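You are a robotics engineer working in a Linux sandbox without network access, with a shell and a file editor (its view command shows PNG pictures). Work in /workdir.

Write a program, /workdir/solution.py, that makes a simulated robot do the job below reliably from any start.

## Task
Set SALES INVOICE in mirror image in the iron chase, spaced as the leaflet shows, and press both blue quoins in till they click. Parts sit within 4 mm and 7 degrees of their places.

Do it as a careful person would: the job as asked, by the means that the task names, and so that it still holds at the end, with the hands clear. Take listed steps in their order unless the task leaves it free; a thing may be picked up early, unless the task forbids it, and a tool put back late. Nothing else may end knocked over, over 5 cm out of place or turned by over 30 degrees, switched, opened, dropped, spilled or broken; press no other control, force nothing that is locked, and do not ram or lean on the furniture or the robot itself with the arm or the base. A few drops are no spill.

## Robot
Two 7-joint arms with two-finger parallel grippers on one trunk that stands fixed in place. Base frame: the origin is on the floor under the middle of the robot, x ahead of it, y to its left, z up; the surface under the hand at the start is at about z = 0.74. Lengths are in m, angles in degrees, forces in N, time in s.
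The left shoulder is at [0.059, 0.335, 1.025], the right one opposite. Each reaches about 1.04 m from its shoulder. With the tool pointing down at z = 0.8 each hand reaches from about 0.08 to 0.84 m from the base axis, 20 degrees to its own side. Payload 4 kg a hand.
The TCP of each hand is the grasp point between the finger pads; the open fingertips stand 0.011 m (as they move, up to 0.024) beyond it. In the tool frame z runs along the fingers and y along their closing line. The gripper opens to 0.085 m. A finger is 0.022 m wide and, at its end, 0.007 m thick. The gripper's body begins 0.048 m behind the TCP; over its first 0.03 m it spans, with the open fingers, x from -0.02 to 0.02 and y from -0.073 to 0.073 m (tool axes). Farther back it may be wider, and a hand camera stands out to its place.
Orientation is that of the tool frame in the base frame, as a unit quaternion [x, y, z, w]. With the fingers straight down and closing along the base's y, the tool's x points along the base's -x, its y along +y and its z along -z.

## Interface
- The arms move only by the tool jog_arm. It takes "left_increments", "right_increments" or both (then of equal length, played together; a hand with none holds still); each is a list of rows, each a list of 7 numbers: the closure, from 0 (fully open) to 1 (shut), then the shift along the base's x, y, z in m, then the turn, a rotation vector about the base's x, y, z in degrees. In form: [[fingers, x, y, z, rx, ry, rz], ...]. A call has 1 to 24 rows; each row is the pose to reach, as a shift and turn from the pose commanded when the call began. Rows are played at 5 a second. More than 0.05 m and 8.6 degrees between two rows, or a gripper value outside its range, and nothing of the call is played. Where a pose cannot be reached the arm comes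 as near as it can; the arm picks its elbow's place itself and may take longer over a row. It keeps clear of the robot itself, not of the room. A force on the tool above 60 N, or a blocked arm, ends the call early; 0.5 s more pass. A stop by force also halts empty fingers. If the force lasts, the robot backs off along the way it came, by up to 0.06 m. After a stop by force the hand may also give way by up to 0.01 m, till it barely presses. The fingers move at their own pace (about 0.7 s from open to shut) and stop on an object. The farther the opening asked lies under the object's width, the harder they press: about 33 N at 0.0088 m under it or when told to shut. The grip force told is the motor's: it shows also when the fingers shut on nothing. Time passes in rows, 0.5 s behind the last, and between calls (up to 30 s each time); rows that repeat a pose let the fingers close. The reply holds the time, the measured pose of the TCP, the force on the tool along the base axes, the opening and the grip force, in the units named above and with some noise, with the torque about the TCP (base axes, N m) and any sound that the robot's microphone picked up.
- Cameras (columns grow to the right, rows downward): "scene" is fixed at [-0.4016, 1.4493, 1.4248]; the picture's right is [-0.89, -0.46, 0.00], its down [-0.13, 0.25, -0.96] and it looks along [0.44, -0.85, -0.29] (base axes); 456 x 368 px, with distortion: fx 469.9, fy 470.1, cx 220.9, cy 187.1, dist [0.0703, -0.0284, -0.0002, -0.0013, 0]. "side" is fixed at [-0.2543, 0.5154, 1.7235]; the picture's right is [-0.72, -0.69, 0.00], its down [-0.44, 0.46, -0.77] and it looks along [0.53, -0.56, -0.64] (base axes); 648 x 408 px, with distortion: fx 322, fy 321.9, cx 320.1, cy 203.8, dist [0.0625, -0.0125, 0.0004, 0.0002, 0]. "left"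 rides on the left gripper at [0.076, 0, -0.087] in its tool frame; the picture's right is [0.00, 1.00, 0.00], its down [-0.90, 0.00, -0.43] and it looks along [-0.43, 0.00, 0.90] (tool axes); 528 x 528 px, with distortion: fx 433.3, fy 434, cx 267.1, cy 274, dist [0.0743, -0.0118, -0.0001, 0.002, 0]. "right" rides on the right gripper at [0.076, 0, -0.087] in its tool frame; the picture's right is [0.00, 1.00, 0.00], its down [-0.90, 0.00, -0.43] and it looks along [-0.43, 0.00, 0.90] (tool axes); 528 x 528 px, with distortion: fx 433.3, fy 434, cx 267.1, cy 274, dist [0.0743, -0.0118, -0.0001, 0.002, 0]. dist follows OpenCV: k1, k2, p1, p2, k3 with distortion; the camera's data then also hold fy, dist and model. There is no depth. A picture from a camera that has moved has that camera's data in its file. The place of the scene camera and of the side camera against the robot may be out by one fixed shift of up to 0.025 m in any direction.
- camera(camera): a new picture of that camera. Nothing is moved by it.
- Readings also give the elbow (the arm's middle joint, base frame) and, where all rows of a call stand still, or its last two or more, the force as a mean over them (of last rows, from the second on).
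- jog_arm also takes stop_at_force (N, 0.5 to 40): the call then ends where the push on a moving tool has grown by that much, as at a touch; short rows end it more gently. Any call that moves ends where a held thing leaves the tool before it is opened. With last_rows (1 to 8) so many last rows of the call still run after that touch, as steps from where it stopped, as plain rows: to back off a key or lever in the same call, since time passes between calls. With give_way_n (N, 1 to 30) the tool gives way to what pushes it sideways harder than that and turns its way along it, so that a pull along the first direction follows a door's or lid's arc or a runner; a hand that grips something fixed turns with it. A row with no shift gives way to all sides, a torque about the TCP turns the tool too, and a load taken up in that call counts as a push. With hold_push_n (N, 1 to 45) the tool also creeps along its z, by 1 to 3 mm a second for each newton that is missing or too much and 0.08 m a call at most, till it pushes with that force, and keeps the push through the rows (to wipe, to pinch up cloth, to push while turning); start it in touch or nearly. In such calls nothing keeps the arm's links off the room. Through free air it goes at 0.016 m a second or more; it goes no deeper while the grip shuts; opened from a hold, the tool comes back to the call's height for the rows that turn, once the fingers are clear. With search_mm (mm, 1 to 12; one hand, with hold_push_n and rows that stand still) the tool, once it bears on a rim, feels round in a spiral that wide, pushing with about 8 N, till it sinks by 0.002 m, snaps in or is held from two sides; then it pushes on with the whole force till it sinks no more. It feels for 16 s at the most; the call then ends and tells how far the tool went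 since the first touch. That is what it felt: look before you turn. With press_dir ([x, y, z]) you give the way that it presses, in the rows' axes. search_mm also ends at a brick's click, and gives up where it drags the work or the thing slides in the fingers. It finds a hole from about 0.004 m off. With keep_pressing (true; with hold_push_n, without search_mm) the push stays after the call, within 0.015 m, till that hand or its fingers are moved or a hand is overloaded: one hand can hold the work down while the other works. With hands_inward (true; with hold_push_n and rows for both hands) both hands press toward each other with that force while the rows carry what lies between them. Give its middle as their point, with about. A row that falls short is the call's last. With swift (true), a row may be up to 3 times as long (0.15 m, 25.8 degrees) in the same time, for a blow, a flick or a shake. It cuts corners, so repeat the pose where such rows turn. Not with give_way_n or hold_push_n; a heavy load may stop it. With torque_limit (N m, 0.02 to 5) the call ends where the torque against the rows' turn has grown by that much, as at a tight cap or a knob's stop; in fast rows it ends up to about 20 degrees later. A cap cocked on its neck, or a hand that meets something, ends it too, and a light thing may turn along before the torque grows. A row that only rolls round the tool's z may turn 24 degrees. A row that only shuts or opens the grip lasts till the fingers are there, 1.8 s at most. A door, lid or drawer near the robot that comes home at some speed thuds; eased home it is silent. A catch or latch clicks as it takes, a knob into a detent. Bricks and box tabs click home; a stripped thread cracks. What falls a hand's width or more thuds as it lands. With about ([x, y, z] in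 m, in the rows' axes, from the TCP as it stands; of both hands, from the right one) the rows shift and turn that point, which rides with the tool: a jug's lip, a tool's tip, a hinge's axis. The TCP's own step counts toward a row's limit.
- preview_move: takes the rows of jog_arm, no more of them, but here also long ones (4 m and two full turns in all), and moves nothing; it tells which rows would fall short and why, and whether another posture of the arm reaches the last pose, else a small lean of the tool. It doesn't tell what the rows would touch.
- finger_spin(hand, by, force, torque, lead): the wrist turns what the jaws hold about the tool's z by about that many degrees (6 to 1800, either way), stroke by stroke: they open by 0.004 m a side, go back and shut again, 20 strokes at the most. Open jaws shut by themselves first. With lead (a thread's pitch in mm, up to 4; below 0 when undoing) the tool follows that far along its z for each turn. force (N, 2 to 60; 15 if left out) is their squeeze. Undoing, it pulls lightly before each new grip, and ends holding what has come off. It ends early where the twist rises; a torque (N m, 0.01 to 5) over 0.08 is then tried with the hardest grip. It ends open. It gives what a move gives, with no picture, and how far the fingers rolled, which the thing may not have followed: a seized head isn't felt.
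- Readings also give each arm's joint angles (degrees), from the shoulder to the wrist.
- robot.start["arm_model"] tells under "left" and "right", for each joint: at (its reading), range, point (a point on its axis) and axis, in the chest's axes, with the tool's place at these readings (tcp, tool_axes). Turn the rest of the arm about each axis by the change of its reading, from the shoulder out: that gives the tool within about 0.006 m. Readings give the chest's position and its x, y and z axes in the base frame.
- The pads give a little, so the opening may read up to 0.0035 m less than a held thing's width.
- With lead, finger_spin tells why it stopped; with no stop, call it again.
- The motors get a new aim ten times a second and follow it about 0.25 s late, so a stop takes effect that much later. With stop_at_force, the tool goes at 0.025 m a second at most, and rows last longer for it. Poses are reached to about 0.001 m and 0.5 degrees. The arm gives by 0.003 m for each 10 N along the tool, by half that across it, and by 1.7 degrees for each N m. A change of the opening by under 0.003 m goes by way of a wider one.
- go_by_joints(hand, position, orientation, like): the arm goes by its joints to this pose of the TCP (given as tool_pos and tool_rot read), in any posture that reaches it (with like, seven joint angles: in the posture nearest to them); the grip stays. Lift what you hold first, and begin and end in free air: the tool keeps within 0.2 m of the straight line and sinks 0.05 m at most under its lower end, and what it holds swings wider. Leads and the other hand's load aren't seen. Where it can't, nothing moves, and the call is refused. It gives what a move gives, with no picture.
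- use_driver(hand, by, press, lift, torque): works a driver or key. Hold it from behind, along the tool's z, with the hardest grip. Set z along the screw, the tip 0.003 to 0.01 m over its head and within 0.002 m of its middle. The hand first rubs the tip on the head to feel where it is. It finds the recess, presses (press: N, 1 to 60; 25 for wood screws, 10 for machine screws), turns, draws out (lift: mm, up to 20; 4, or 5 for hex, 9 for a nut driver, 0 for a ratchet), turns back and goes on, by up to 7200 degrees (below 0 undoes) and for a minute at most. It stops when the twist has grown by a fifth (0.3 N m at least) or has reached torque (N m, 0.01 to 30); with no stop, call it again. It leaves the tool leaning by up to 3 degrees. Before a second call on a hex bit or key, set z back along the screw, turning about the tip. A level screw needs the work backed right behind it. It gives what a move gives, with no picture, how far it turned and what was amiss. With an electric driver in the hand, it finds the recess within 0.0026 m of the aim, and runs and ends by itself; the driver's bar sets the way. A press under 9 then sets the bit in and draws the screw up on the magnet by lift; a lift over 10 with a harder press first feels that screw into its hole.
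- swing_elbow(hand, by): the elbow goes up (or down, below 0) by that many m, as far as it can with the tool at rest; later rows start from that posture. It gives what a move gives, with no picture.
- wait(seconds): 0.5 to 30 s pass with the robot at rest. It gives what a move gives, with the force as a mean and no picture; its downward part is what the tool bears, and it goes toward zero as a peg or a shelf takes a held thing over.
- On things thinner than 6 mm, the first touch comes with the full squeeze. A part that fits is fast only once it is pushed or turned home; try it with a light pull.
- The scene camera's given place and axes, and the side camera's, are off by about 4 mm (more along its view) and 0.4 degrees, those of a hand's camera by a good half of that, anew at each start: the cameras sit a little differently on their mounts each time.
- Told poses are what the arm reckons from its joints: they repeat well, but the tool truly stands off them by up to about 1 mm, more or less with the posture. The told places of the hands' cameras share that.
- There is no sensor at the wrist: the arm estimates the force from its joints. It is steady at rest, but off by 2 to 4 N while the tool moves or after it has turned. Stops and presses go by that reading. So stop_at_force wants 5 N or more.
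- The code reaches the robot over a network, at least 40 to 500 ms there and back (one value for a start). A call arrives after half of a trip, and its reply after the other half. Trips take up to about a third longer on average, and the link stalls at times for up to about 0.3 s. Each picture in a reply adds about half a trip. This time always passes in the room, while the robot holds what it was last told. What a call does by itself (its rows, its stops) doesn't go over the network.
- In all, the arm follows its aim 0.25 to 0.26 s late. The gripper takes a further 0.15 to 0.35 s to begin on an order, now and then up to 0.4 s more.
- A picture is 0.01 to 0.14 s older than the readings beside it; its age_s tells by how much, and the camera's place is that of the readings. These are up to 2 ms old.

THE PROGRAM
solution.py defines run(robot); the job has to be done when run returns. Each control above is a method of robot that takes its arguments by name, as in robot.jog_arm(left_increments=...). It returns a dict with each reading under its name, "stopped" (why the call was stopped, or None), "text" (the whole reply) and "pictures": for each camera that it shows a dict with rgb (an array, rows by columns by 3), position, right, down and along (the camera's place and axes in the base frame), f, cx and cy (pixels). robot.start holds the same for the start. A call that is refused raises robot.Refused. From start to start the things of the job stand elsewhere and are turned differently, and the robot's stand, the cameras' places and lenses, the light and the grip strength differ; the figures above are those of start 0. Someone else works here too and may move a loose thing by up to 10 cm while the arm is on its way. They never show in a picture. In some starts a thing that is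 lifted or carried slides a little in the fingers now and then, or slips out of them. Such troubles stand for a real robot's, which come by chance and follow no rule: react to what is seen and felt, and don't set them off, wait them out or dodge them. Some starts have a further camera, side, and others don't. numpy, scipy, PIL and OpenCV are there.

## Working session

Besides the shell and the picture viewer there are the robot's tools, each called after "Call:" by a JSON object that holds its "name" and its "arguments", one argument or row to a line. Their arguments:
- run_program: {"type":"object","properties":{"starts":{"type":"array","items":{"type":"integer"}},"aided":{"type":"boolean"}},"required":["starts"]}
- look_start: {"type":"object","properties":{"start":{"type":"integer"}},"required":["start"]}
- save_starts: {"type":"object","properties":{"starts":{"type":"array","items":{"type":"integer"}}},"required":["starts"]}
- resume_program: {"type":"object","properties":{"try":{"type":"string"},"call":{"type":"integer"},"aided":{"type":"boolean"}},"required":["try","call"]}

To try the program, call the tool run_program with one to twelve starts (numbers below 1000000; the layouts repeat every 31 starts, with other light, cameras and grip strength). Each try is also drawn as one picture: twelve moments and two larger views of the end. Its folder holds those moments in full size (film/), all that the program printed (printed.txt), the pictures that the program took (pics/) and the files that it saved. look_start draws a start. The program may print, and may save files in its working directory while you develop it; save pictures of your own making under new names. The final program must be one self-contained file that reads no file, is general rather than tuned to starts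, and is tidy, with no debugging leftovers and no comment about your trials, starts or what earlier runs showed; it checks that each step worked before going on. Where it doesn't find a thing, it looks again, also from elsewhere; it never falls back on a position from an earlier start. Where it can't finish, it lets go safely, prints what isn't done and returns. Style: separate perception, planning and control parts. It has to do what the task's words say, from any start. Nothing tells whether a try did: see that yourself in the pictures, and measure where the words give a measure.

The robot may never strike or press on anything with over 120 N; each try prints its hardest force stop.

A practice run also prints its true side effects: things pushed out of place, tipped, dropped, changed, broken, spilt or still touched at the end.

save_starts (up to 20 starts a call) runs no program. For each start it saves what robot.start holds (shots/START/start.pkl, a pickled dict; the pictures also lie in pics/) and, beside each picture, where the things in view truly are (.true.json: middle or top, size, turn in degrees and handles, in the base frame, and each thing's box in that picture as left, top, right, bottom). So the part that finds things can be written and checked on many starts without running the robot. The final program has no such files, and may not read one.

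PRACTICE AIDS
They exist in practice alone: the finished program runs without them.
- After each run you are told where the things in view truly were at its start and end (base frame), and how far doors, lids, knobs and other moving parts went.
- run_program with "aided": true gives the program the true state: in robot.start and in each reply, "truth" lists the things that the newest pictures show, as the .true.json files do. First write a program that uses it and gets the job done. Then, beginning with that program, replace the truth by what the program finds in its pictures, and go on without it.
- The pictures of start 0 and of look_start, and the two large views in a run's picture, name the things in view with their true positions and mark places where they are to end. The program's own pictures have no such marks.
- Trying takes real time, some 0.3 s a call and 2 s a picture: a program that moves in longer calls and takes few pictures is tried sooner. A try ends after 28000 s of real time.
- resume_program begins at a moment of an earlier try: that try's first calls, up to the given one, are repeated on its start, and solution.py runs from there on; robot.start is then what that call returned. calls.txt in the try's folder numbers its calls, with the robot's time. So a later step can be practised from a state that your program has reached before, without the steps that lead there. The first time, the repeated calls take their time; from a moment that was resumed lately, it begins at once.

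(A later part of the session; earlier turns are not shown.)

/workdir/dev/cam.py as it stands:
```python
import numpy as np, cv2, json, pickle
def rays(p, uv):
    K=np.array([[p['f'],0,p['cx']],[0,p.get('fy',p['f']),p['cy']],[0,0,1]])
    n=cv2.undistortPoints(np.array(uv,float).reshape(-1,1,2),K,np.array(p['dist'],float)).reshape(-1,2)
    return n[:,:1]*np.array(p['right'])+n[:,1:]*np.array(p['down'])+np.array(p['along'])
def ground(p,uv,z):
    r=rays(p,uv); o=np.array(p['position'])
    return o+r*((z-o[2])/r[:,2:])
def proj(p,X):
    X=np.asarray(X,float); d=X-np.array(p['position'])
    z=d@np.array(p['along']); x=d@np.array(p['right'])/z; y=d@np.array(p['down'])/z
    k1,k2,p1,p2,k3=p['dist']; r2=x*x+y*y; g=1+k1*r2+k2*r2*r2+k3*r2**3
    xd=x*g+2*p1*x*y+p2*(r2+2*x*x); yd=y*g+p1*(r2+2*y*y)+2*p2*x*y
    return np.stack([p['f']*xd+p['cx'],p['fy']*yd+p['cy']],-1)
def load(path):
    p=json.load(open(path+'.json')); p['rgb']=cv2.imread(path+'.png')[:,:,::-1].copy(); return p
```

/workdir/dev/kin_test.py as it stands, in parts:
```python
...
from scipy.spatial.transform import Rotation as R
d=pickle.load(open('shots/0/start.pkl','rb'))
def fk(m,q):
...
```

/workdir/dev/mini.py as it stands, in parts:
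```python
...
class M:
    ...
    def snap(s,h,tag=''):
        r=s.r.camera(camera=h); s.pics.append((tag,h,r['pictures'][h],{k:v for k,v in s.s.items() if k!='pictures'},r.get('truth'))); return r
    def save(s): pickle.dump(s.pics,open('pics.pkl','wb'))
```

View /workdir/view/b.png

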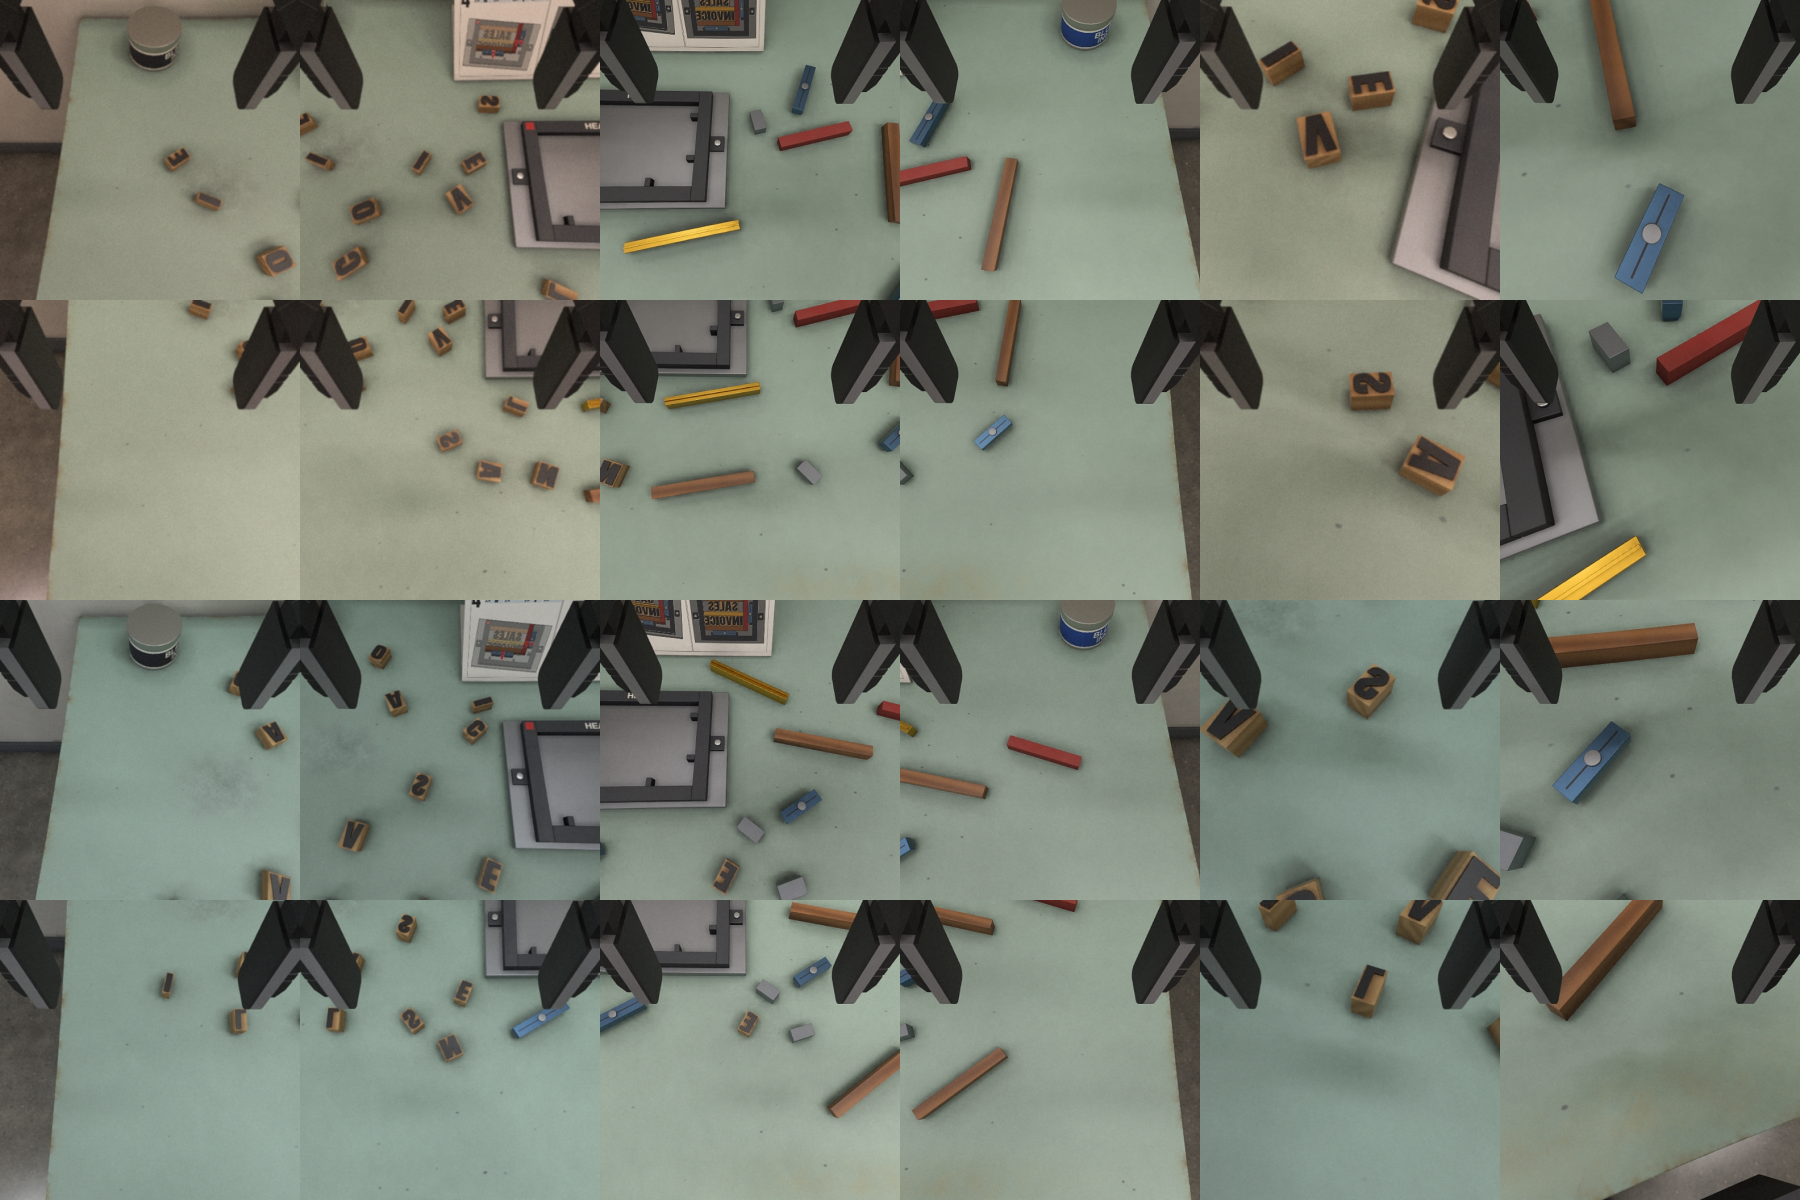

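```bash
cd /workdir; python3 -c "import matplotlib; print(matplotlib.__version__)"; fc-list 2>/dev/null | head -3; cat > dev/col.py <<'E'
import sys; sys.path.insert(0,'dev')
from cam import *
def feat(rgb):
    f=np.log(cv2.GaussianBlur(rgb.astype(np.float32),(0,0),1.0)+4)
    F=np.stack([f[...,0]-f[...,1],f[...,2]-f[...,1],f[...,1]],-1)
    s=F[::4,::4].reshape(-1,3); g=-(s[:,0]+s[:,1])/2
    m=(g>0.05)&(abs(s[:,0]+0.1)<0.2)&(abs(s[:,1]+0.1)<0.2)&(s[:,2]>4.2)
    t=np.median(s[m],0)
    return F-t,t
if __name__=='__main__':
  from collections import defaultdict
  D=defaultdict(list)
  for s in (1,2,3,4,7,9,10,12):
    P=pickle.load(open(f'runs/006_start{s}/pics.pkl','rb'))
    T={'left':[],'right':[]}
    for tag,h,p,st,tr in P:
        F,t=feat(p['rgb']); T[h].append(t)
        for x in tr:
            c=np.array(x['centre']); c[2]=x['foot_top_z'][1]
            d=c-p['position']
            if d@p['along']/np.linalg.norm(d)<0.75: continue
            u,v=proj(p,c)
            if 10<u<518 and 10<v<330 and x['name'] in('lead spacer','long spacing stick','brass rule','red side stick','letter i block','letter n block'): D[x['name'][:6]].append(F[int(v),int(u)])
    print(s,*[(np.median(T[h],0).round(2),np.ptp(T[h],0).round(2)) for h in T])
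  for k,v in D.items(): print(k,len(v),np.percentile(v,[0,10,50,90,100],axis=0).T.round(2).tolist())
  ims=[]
  for s,i in ((10,7),(10,1),(10,0),(7,7),(10,11),(10,8)):
    p=pickle.load(open(f'runs/006_start{s}/pics.pkl','rb'))[i][2]; F,t=feat(p['rgb'])
    ims.append(np.clip(np.stack([128+F[...,1]*400,128+0*F[...,0],128+F[...,0]*400],-1),0,255).astype('uint8'))
  cv2.imwrite('view/a.png',np.vstack([np.hstack(ims[:3]),np.hstack(ims[3:])]))
E
python3 dev/col.py
```

```text
1 (array([-0.12, -0.12,  4.91], dtype=float32), array([0.01, 0.02, 0.19], dtype=float32)) (array([-0.13, -0.07,  4.97], dtype=float32), array([0.01, 0.02, 0.22], dtype=float32))
2 (array([-0.09, -0.13,  5.17], dtype=float32), array([0.  , 0.01, 0.2 ], dtype=float32)) (array([-0.05, -0.16,  5.2 ], dtype=float32), array([0.01, 0.01, 0.23], dtype=float32))
3 (array([-0.06, -0.16,  5.05], dtype=float32), array([0.01, 0.01, 0.13], dtype=float32)) (array([-0.09, -0.11,  5.05], dtype=float32), array([0.  , 0.01, 0.16], dtype=float32))
4 (array([-0.13, -0.12,  4.92], dtype=float32), array([0.01, 0.02, 0.18], dtype=float32)) (array([-0.15, -0.1 ,  5.02], dtype=float32), array([0.01, 0.01, 0.13], dtype=float32))
7 (array([-0.13, -0.07,  5.  ], dtype=float32), array([0.  , 0.01, 0.2 ], dtype=float32)) (array([-0.09, -0.09,  4.98], dtype=float32), array([0.01, 0.02, 0.21], dtype=float32))
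9 (array([-0.1 , -0.1 ,  5.01], dtype=float32), array([0.  , 0.01, 0.11], dtype=float32)) (array([-0.06, -0.15,  4.98], dtype=float32), array([0.  , 0.01, 0.15], dtype=float32))
10 (array([-0.02, -0.14,  5.01], dtype=float32), array([0.01, 0.02, 0.18], dtype=float32)) (array([-0.08, -0.11,  5.05], dtype=float32), array([0.01, 0.02, 0.18], dtype=float32))
12 (array([-0.12, -0.13,  4.86], dtype=float32), array([0.01, 0.01, 0.16], dtype=float32)) (array([-0.13, -0.09,  5.02], dtype=float32), array([0.01, 0.01, 0.12], dtype=float32))
letter 32 [[0.11, 0.12, 0.13, 0.19, 0.21], [-0.06, 0.05, 0.08, 0.1, 0.11], [-1.21, -1.13, -0.92, -0.64, -0.5]]
long s 20 [[0.38, 0.39, 0.41, 0.45, 0.46], [-0.25, -0.23, -0.17, -0.14, -0.13], [-0.65, -0.63, -0.55, -0.49, -0.42]]
lead s 17 [[0.08, 0.08, 0.09, 0.1, 0.1], [0.1, 0.1, 0.11, 0.12, 0.13], [-0.44, -0.42, -0.22, -0.14, -0.13]]Traceback (most recent call last):
  File "<string>", line 1, in <module>
    import matplotlib; print(matplotlib.__version__)
    ^^^^^^^^^^^^^^^^^
ModuleNotFoundError: No module named 'matplotlib'
```

View /workdir/view/a.png

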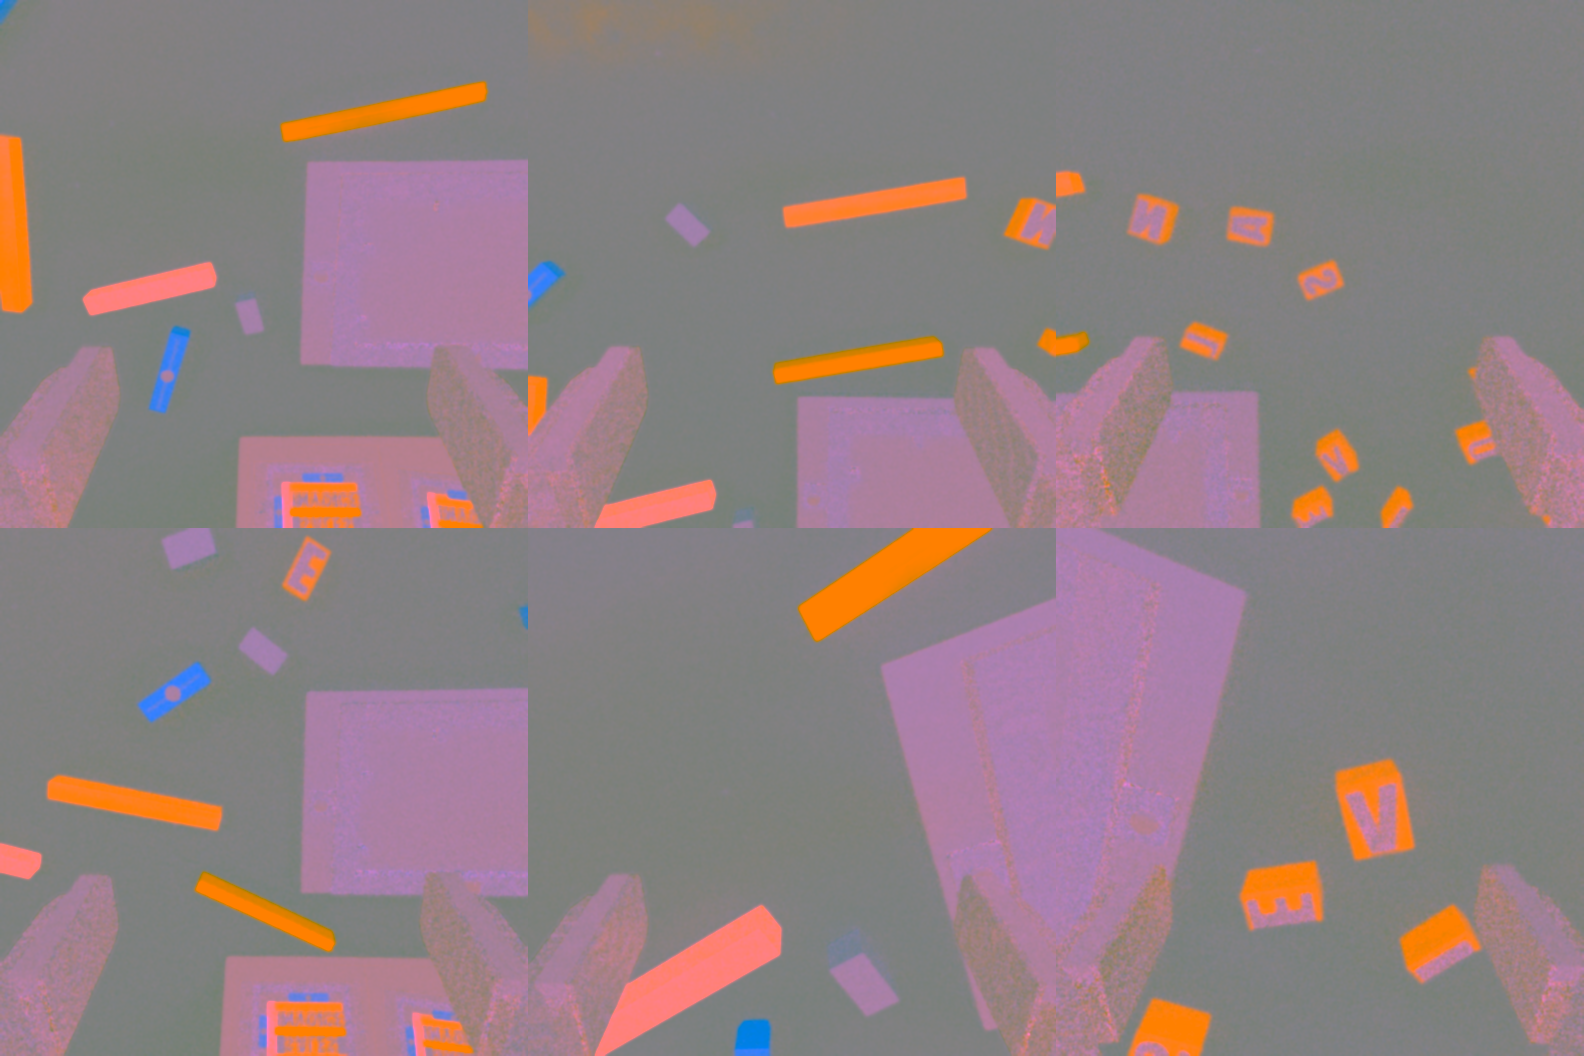

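```bash
cd /workdir; mkdir -p src; cat > dev/core0.py <<'E'
import numpy as np, cv2, pickle, itertools, json
from scipy.spatial.transform import Rotation
MM=0.001
def frame(rot=np.eye(3),pos=(0,0,0)):
    T=np.eye(4); T[:3,:3]=rot; T[:3,3]=pos; return T
def tw(v): return frame(Rotation.from_rotvec(v[3:]).as_matrix(),v[:3])
def ap(T,P): return P@T[:3,:3].T+T[:3,3]
inv=np.linalg.inv
def campose(p):
    U,_,V=np.linalg.svd(np.column_stack([p['right'],p['down'],p['along']])); return frame(U@V,p['position'])
class V:
    def __init__(s,p):
        s.K=np.array([[p['f'],0,p['cx']],[0,p['fy'],p['cy']],[0,0,1]]); s.T=campose(p)
        s.rgb=cv2.undistort(p['rgb'].astype(np.float32),s.K,np.array(p['dist'],float))
        s.ok=cv2.erode((cv2.undistort(np.ones(s.rgb.shape[:2],np.float32),s.K,np.array(p['dist'],float))>0.99).astype('uint8'),np.ones((9,9)),borderValue=0)
        g=cv2.GaussianBlur(s.rgb,(0,0),0.9)
        s.gx=cv2.Sobel(g,-1,1,0)/8; s.gy=cv2.Sobel(g,-1,0,1)/8
    def pr(s,Pc): return Pc[...,:2]/Pc[...,2:]*[s.K[0,0],s.K[1,1]]+s.K[:2,2]
    def at(s,im,uv): 
        uv=uv.astype(np.float32); return cv2.remap(im,uv[...,0],uv[...,1],cv2.INTER_LINEAR)
    def peaks(s,Pc,Qc,r):
        uv=s.pr(Pc); t=s.pr(Qc)-uv; t/=np.linalg.norm(t,axis=1)[:,None]; n=t[:,::-1]*[1,-1]
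        o=np.arange(-r,r+.01,0.5); U=uv[:,None]+n[:,None]*o[None,:,None]
        G=sum(s.at(s.gx,U+k*t[:,None])*n[:,None,:1]+s.at(s.gy,U+k*t[:,None])*n[:,None,1:] for k in(-2,-1,0,1,2))/5
        S=np.linalg.norm(G,axis=-1)*s.at(s.ok,U); k=S.argmax(1); good=(k>1)&(k<len(o)-2); k=k.clip(2,len(o)-3); i=np.arange(len(k))
        a,b,c=S[i,k-2],S[i,k],S[i,k+2]; d=o[k]+0.5*(a-c)/np.minimum(a-2*b+c,-1e-6)
        return uv+n*d[:,None],n,good*b/(b+4)*(b>1.5)
def boxedges(lo,hi):
    C=np.array(list(itertools.product(*zip(lo,hi)))); return [(C[i],C[j]) for i in range(8) for j in range(i) if bin(i^j).count('1')==1]
def hidden(o,P,boxes,m=0.0003):
    H=np.zeros(len(P),bool); d=P-o+1e-12
    for lo,hi in boxes:
        a=(np.array(lo)+m-o)/d; b=(np.array(hi)-m-o)/d
        t0=np.minimum(a,b).max(1); t1=np.maximum(a,b).min(1); H|=(t0<t1)&(t0<1)&(t1>0)
    return H
def tip(w): return 0.011+np.sqrt(0.0575**2-(w/2-0.0055)**2)-0.0439
E
cat > dev/calib_chase.py <<'E'
import sys; sys.path.insert(0,'dev')
from core0 import *
from scipy.optimize import least_squares
d=pickle.load(open('shots/0/start.pkl','rb'))
tool0=frame(Rotation.from_quat(d['right_tool_rot']).as_matrix(),d['right_tool_pos']); M0=inv(tool0)@campose(d['pictures']['right'])
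P3=pickle.load(open('runs/003_start0/pics.pkl','rb')); P4=pickle.load(open('runs/004_start0/pics.pkl','rb'))
import cam
pics=[(P3[i][2],.0853) for i in (15,16,17,18,19)]+[(cam.load(f'runs/002_start0/pics/00{i}_right'),.0853) for i in (3,6,8)]+[(P4[i][2],.018) for i in (6,7,8,9)]+[(d['pictures']['right'],.0853)]
views=[V(p) for p,w in pics]
names='W H wall h lugd lugw fc fs sc ss px py'.split()
x0=np.r_[np.zeros(6),0.646,-0.081,0.752,0,np.array([185.4,134.6,20,15,12,8,74.5,91,58.5,61,28,12])*MM]
def boxes(g):
    W,H,wl,h,ld,lw,fc,fs,sc,ss,px,py=g; X,Y=H/2,W/2
    B=[((-X-wl,Y,0),(X+wl,Y+wl,h)),((-X-wl,-Y-wl,0),(X+wl,-Y,h)),((X,-Y,0),(X+wl,Y,h)),((-X-wl,-Y,0),(-X,Y,h)),((-X-wl-py,-Y-wl-px,-0.012),(X+wl+py,Y+wl+px,0))]
    for u in (fc-fs/2-lw,fc+fs/2): B.append(((-X,Y-u-lw,0),(-X+ld,Y-u,h)))
    for v in (sc-ss/2-lw,sc+ss/2): B.append(((X-v-lw,-Y,0),(X-v,-Y+ld,h)))
    return B
N=[max(2,int(np.linalg.norm(a-b)/0.003)) for B in boxes(x0[10:]) for a,b in boxedges(*B)]
def pts(g):
    E=[e for B in boxes(g) for e in boxedges(*B)]
    P=np.vstack([a+(b-a)*((np.arange(n)+1)/(n+1))[:,None] for (a,b),n in zip(E,N)]); T=np.vstack([[(b-a)/np.linalg.norm(b-a)]*n for (a,b),n in zip(E,N)])
    return P,T
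nv=len(views); x=np.r_[x0,np.zeros(6*nv)]
def C(x,i): return inv(views[i].T@inv(M0)@tw(x[22+6*i:28+6*i])@M0@tw(x[:6]))@tw(np.r_[x[6:9],0,0,x[9]])
for r in (8,5,3,2.5,2.5):
    P,T=pts(x[10:22]); obs=[]
    for i,v in enumerate(views):
        A=C(x,i); Pc=ap(A,P); uv=v.pr(Pc); ok=~hidden(inv(A)[:3,3],P,boxes(x[10:22]))&(Pc[:,2]>0.05)
        ok&=~((uv[:,1]>325)&(abs(uv[:,0]-267)>140)) if pics[i][1]>0.08 else ~((uv[:,1]>380)|((uv[:,1]>170)&(abs(uv[:,0]-267)<100)))
        q,n,w=v.peaks(Pc,ap(A,P+T*1e-4),r); w=w*ok; k=w>0; obs.append((k,q[k],n[k],w[k]))
    def res(x):
        P,_=pts(x[10:22])
        return np.concatenate([((views[i].pr(ap(C(x,i),P[k]))-q)*n).sum(1)*w for i,(k,q,n,w) in enumerate(obs)]+[np.repeat((x[22:].reshape(-1,6)/[.0005,.0005,.0005,.002,.002,.002]).ravel()*0.1,25)])
    o=least_squares(res,x,loss='soft_l1',f_scale=0.25,x_scale=0.001,max_nfev=12); x=o.x; print(r,np.median(abs(o.fun)))
print('mount',x[:3]/MM,np.degrees(x[3:6])); print('chase',x[6:10]); print(dict(zip(names,(x[10:22]/MM).round(2))))
print((x[22:].reshape(-1,6)*[1e3,1e3,1e3,57,57,57]).round(2))
pickle.dump(M0@tw(x[:6]),open('dev/mount0.pkl','wb'))
E
python3 dev/calib_chase.py; python3 - <<'E'
import sys; sys.path.insert(0,'dev')
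from core0 import *
for s in range(0,20,4):
  d=pickle.load(open(f'shots/{s}/start.pkl','rb'))
  for h in ('left','right'):
    p=d['pictures'][h]; M=inv(frame(Rotation.from_quat(d[h+'_tool_rot']).as_matrix(),d[h+'_tool_pos']))@campose(p); print(s,h,M[:3,3].round(4),M[:3,2].round(3),p['f'],p['cx'],p['cy'],d[h+'_opening'])
E
```

```text
8 0.3164708666525782
5 0.18989411925760902
3 0.17174082669727533
2.5 0.1641648034739855
2.5 0.16159070783054402
mount [ 0.89127328 -0.18646017  1.84639873] [-0.15668429 -0.06747427 -0.07018338]
chase [ 6.47297108e-01 -8.00722658e-02  7.50233907e-01 -5.40369919e-04]
{'W': np.float64(187.04), 'H': np.float64(136.06), 'wall': np.float64(19.72), 'h': np.float64(14.17), 'lugd': np.float64(11.99), 'lugw': np.float64(7.73), 'fc': np.float64(75.64), 'fs': np.float64(92.35), 'sc': np.float64(58.73), 'ss': np.float64(62.02), 'px': np.float64(26.28), 'py': np.float64(7.03)}
[[-0.17 -0.18 -0.13  0.13 -0.06  0.  ]
 [-0.31 -0.22 -0.13 -0.11 -0.21 -0.02]
 [ 0.31  0.5   0.22 -0.14 -0.14  0.05]
 [ 0.07  0.1  -0.32 -0.03  0.17 -0.02]
 [-0.19  0.24  1.77  0.46 -0.32 -0.03]
 [-0.28 -0.17 -0.76 -0.03  0.24  0.02]
 [-0.05 -0.1  -0.1   0.01  0.15  0.  ]
 [-0.07  0.27 -0.2  -0.06  0.38  0.01]
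 [ 0.03 -0.16  0.23 -0.03  0.13  0.01]
 [ 0.11  0.26 -0.06  0.31 -0.01 -0.  ]
 [ 0.11 -0.18 -0.33 -0.05 -0.15  0.01]
 [ 0.27 -0.39 -0.18 -0.37 -0.05 -0.04]
 [ 0.16  0.06  0.71  0.08 -0.05 -0.01]]
0 left [ 0.0751 -0.0005 -0.0868] [-0.429 -0.     0.903] 433.3 267.1 274.0 0.0853
0 right [ 0.076   0.0001 -0.0879] [-0.43  -0.001  0.903] 433.3 267.1 274.0 0.0853
4 left [ 0.0762 -0.0002 -0.0865] [-0.429 -0.002  0.903] 433.3 267.1 274.0 0.0853
4 right [ 0.0753 -0.0004 -0.0882] [-0.43  -0.002  0.903] 433.3 267.1 274.0 0.0853
8 left [ 0.0762 -0.0003 -0.0865] [-0.431 -0.001  0.902] 433.3 267.1 274.0 0.0852
8 right [ 0.0752  0.0002 -0.0882] [-0.43  -0.     0.903] 433.3 267.1 274.0 0.0852
12 left [ 0.0761  0.0002 -0.0867] [-0.429 -0.     0.903] 433.3 267.1 274.0 0.0851
12 right [ 0.0758 -0.0004 -0.0879] [-0.43   0.     0.903] 433.3 267.1 274.0 0.0851
16 left [ 0.0751 -0.0002 -0.0866] [-0.431  0.     0.903] 433.3 267.1 274.0 0.0853
16 right [ 0.0758  0.     -0.0879] [-0.432  0.001  0.902] 433.3 267.1 274.0 0.0853
```

```bash
cd /workdir; python3 - <<'E'
import sys; sys.path.insert(0,'dev')
from core0 import *
P=pickle.load(open('runs/004_start0/pics.pkl','rb'))+pickle.load(open('runs/006_start4/pics.pkl','rb'))
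for tag,h,p,d,_ in P:
    M=inv(frame(Rotation.from_quat(d[h+'_tool_rot']).as_matrix(),d[h+'_tool_pos']))@campose(p); print(tag,h,M[:3,3].round(4),M[:3,2].round(3),d[h+'_opening'],d[h+'_tool_pos'])
M=pickle.load(open('dev/mount0.pkl','rb')); print(M.round(4))
P3=pickle.load(open('runs/003_start0/pics.pkl','rb'))
ims=[]
for i,w,x0 in ((11,0.0853,0),(21,0.0424,130),(23,0,190)):
    v=V(P3[i][2]); im=cv2.resize((255*(v.rgb[290:450,x0:x0+150]/255)**0.6).astype('uint8'),None,fx=4,fy=4,interpolation=cv2.INTER_CUBIC); t=tip(w)
    for lo,hi in (((-.011,-w/2-.0063,t-.0375),(.011,-w/2,t)),((-.0073,-w/2-.0127,t-.0375),(.0073,-w/2-.0063,t-.0065))):
        for a,b in boxedges(lo,hi):
            q=(v.pr(ap(inv(M),np.array([a,b])))-[x0,290]+0.5)*4-0.5
            cv2.line(im,tuple(q[0].round().astype(int)),tuple(q[1].round().astype(int)),(255,0,0),1)
    ims.append(im)
cv2.imwrite('view/a.png',np.hstack(ims)[:,:,::-1])
E
```

```text
quoin right [ 0.0755 -0.0002 -0.0882] [-0.43  -0.001  0.903] 0.0853 [0.5329, -0.4228, 0.8799]
quoin right [ 0.0753 -0.0003 -0.0879] [-0.431 -0.     0.903] 0.0403 [0.5332, -0.423, 0.8199]
held right [ 0.0755 -0.0004 -0.0875] [-0.43  -0.     0.903] 0.0179 [0.5332, -0.4231, 0.8507]
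end left [ 0.0766  0.0006 -0.0873] [-0.43  -0.002  0.903] 0.0853 [0.4996, -0.0203, 0.9456]
diag left [ 0.0763  0.0005 -0.0869] [-0.43  -0.002  0.903] 0.0853 [0.4997, -0.0199, 0.9455]
side left [ 0.0764  0.0005 -0.0869] [-0.43  -0.002  0.903] 0.0853 [0.4997, -0.0199, 0.9456]
chase right [ 0.0757  0.0003 -0.0884] [-0.43  -0.001  0.903] 0.0179 [0.6302, -0.0805, 0.8993]
chase right [ 0.076   0.     -0.0882] [-0.431 -0.002  0.903] 0.0179 [0.6299, -0.0801, 0.8995]
chase right [ 0.0757 -0.0001 -0.0879] [-0.43  -0.     0.903] 0.0179 [0.6301, -0.0801, 0.9003]
chase right [ 0.0757 -0.0001 -0.0875] [-0.431 -0.     0.902] 0.0179 [0.6296, -0.0802, 0.9006]
survey left [ 0.0759 -0.0002 -0.0865] [-0.428 -0.002  0.904] 0.0853 [0.4202, 0.1194, 1.02]
survey right [ 0.0758  0.0002 -0.0883] [-0.431 -0.002  0.902] 0.0853 [0.4198, -0.2205, 1.0202]
survey left [ 0.0763 -0.0011 -0.0862] [-0.432  0.002  0.902] 0.0853 [0.4203, 0.4301, 1.02]
survey right [ 0.0754  0.0008 -0.0886] [-0.429 -0.004  0.903] 0.0853 [0.4197, -0.5313, 1.02]
survey left [ 0.0765  0.0005 -0.0872] [-0.432  0.     0.902] 0.0853 [0.6773, 0.4289, 1.0192]
survey right [ 0.0754  0.0003 -0.0884] [-0.43  -0.002  0.903] 0.0853 [0.6373, -0.53, 1.0193]
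survey left [ 0.0758  0.0003 -0.0866] [-0.43  -0.002  0.903] 0.0853 [0.6166, 0.1494, 1.0198]
survey right [ 0.0752 -0.0006 -0.0883] [-0.429 -0.002  0.903] 0.0853 [0.5773, -0.2495, 1.0197]
close left [ 0.0763  0.0002 -0.0872] [-0.43  -0.003  0.903] 0.0853 [0.6408, 0.2109, 0.8294]
close right [ 0.0755  0.     -0.0889] [-0.43  -0.001  0.903] 0.0853 [0.5408, -0.2497, 0.829]
[[-1.100e-03 -9.016e-01 -4.326e-01  7.540e-02]
 [ 1.000e+00 -4.000e-04 -1.700e-03  1.000e-03]
 [ 1.400e-03 -4.326e-01  9.016e-01 -8.620e-02]
 [ 0.000e+00  0.000e+00  0.000e+00  1.000e+00]]
```

View /workdir/view/a.png

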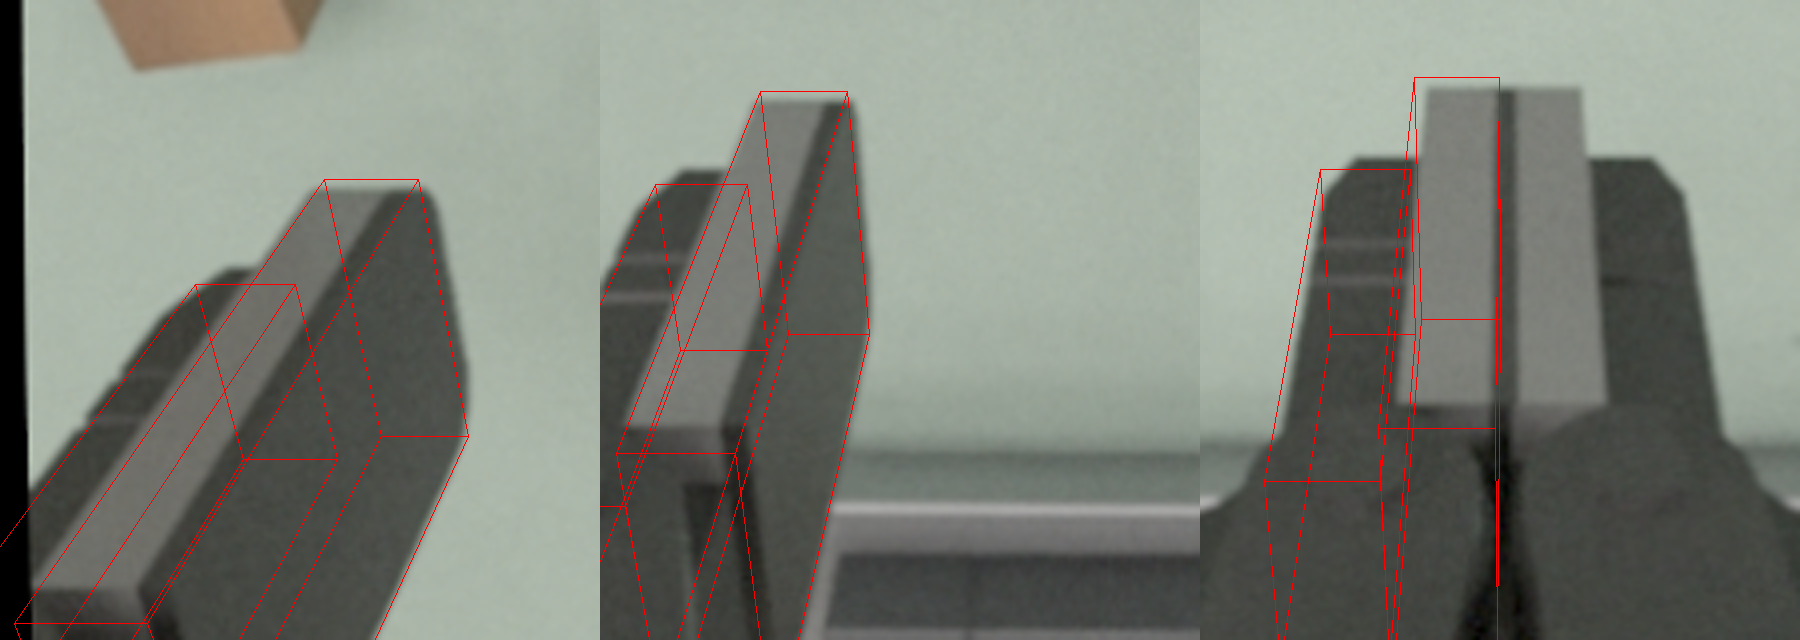

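```bash
cd /workdir; cat > dev/calib_fing.py <<'E'
import sys; sys.path.insert(0,'dev')
from core0 import *
from scipy.optimize import least_squares
s_,c_=0.43,np.sqrt(1-0.43**2)
M0=frame(np.array([[0,-c_,-s_],[1,0,0],[0,-s_,c_]]),(0.076,0,-0.087))
P3=pickle.load(open('runs/003_start0/pics.pkl','rb'))
G=[[(V(P3[i][2]),w) for i,w in ((11,.0853),(20,.0645),(21,.0424),(22,.0213))]]
for s in range(20):
    d=pickle.load(open(f'shots/{s}/start.pkl','rb'))
    for h in('right','left'): G.append([(V(d['pictures'][h]),d[h+'_opening'])])
def pts(g,w):
    th,dl,c,far=g; t=tip(w); E=[]
    for s in(1,-1):
        y=s*(w/2+c); yo=s*(w/2+th)
        E+=[((-.011+far,y,t-.005),(-.011+far,y,t-.03)),((-.006,y,t),(.006,y,t)),((.011,yo,t-.003),(.011,yo,t-.012)),((.011-dl,y+s*.001,t-dl),(.011-dl,yo-s*.001,t-dl)),((.011,yo,t-.018),(.011,yo,t-.032))]
    E=np.array(E); k=np.linspace(0,1,12)[None,:,None]
    return (E[:,:1]+(E[:,1:]-E[:,:1])*k).reshape(-1,3),np.repeat(E[:,1]-E[:,0],12,0)
x=np.r_[.0063,.0006,0,0,np.zeros(6*len(G))]
for r in (12,8,4,2.5,2.5):
    obs=[]
    for i,g in enumerate(G):
        for v,w in g:
            A=inv(tw(np.r_[x[4+6*i:7+6*i],0,0,0])@M0@tw(np.r_[0,0,0,x[7+6*i:10+6*i]])); P,T=pts(x[:4],w); obs.append((i,v,w,*v.peaks(ap(A,P),ap(A,P+T*0.01),r)))
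    def res(x):
        return np.concatenate([((v.pr(ap(inv(tw(np.r_[x[4+6*i:7+6*i],0,0,0])@M0@tw(np.r_[0,0,0,x[7+6*i:10+6*i]])),pts(x[:4],w)[0]))-q)*n).sum(1)*wt for i,v,w,q,n,wt in obs]+[np.repeat((x[4:].reshape(-1,6)/[.0013,.0013,.0013,.0025,.0025,.0025]).ravel()*0.1,25)])
    o=least_squares(res,x,loss='soft_l1',f_scale=0.25,x_scale=0.001,max_nfev=6); x=o.x; print(r,np.median(abs(o.fun)),(x[:4]/MM).round(2))
X=x[4:].reshape(-1,6)*[1e3,1e3,1e3,57,57,57]; print(X[:3].round(2),X.mean(0).round(2),X.std(0).round(2),abs(X).max(0).round(2))
print(np.median(o.fun[:120*44].reshape(44,10,12),axis=(0,2)).round(2)); print(np.median(o.fun[:120*4].reshape(4,10,12),axis=(2)).round(2))
E
time python3 dev/calib_fing.py
cat > dev/glyphs.py <<'E'
import sys; sys.path.insert(0,'dev')
from core0 import *
from col import feat
import glob
from collections import defaultdict
from scipy.optimize import minimize
D=defaultdict(list)
for f in ['runs/003_start0/pics.pkl']+sorted(glob.glob('runs/006*/pics.pkl')):
    for e in pickle.load(open(f,'rb')):
        p=e[2]; v=None
        for t in e[-1]:
            if not t['name'].startswith('letter'): continue
            c=np.array(t['centre'][:2]+[0.7633]); d=c-p['position']; dist=np.linalg.norm(d)
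            if dist>0.215 or d@p['along']/dist<0.8 or -d[2]/dist<0.68: continue
            v=v or V(p); uv=v.pr(ap(inv(v.T),c))
            if not(70<uv[0]<460 and 70<uv[1]<300): continue
            F=np.log(v.rgb+10); wm=F[...,0]-F[...,2]; tb=feat(p['rgb'])[1]; wm-=tb[0]-tb[1]
            wm=np.clip(wm,-.1,.6)*v.rgb[...,0]/100
            A,B=np.meshgrid(np.arange(-100,100)+.5,-(np.arange(-110,110)+.5))
            T=frame(Rotation.from_euler('z',t['yaw'],degrees=True).as_matrix(),c)
            U=v.pr(ap(inv(v.T)@T,np.stack([A,B,0*A],-1)*0.0002))
            D[t['name'][7]].append((dist,v.at(v.rgb,U),v.at(wm,U),v,T))
rows=[]
for k,L in sorted(D.items()):
    L.sort(key=lambda a:a[0]); print(k,len(L))
    rows.append(np.vstack([L[i][1] if i<len(L) else L[0][1]*0 for i in range(4)]))
cv2.imwrite('view/a.png',np.hstack(rows)[:,:,::-1]*1.3)
pickle.dump({k:[(a[0],a[3],a[4]) for a in L[:5]] for k,L in D.items()},open('/tmp/gl.pkl','wb'))
E
python3 dev/glyphs.py
```

```text
12 0.02286854279728827 [ 7.13  0.21 -0.06  0.95]
8 0.04795220295003765 [ 7.2   0.55 -0.28  1.5 ]
4 0.037277420980232595 [ 7.12  0.61 -0.33  1.52]
2.5 0.02475211186301355 [ 7.08  0.64 -0.33  1.46]
2.5 0.02730704741541236 [ 7.04  0.68 -0.33  1.41]
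[[-0.83  0.44 -0.02 -0.    0.   -0.  ]
 [-0.93  0.44  0.09 -0.    0.   -0.  ]
 [-2.42  0.03  0.85 -0.01 -0.   -0.01]] [-0.26  0.1  -0.15 -0.    0.    0.  ] [0.92 0.8  1.23 0.01 0.01 0.01] [2.42 1.75 2.74 0.02 0.02 0.02]
[ 0.    0.    0.02  0.   -0.07  0.    0.    0.    0.    0.  ]
[[-0.06  0.05 -0.42  0.12 -0.33  0.11  0.    0.04 -0.    0.32]
 [-0.01  0.09  0.48 -0.21  0.28 -0.03 -0.11 -0.46  0.23 -0.26]
 [-0.44  0.6   0.72 -0.13  0.49  0.55 -0.71 -0.67  0.11 -0.42]
 [-0.87  0.98  0.93 -0.1   0.77  0.98 -1.13 -0.82  0.12 -0.6 ]]
a 2
c 2
e 4
i 1
l 1
n 2
o 3
s 4
v 3
real	0m21.649s
user	0m26.415s
sys	0m1.012s
[ WARN:0@1.055] global loadsave.cpp:1063 imwrite_ Unsupported depth image for selected encoder is fallbacked to CV_8U.
```

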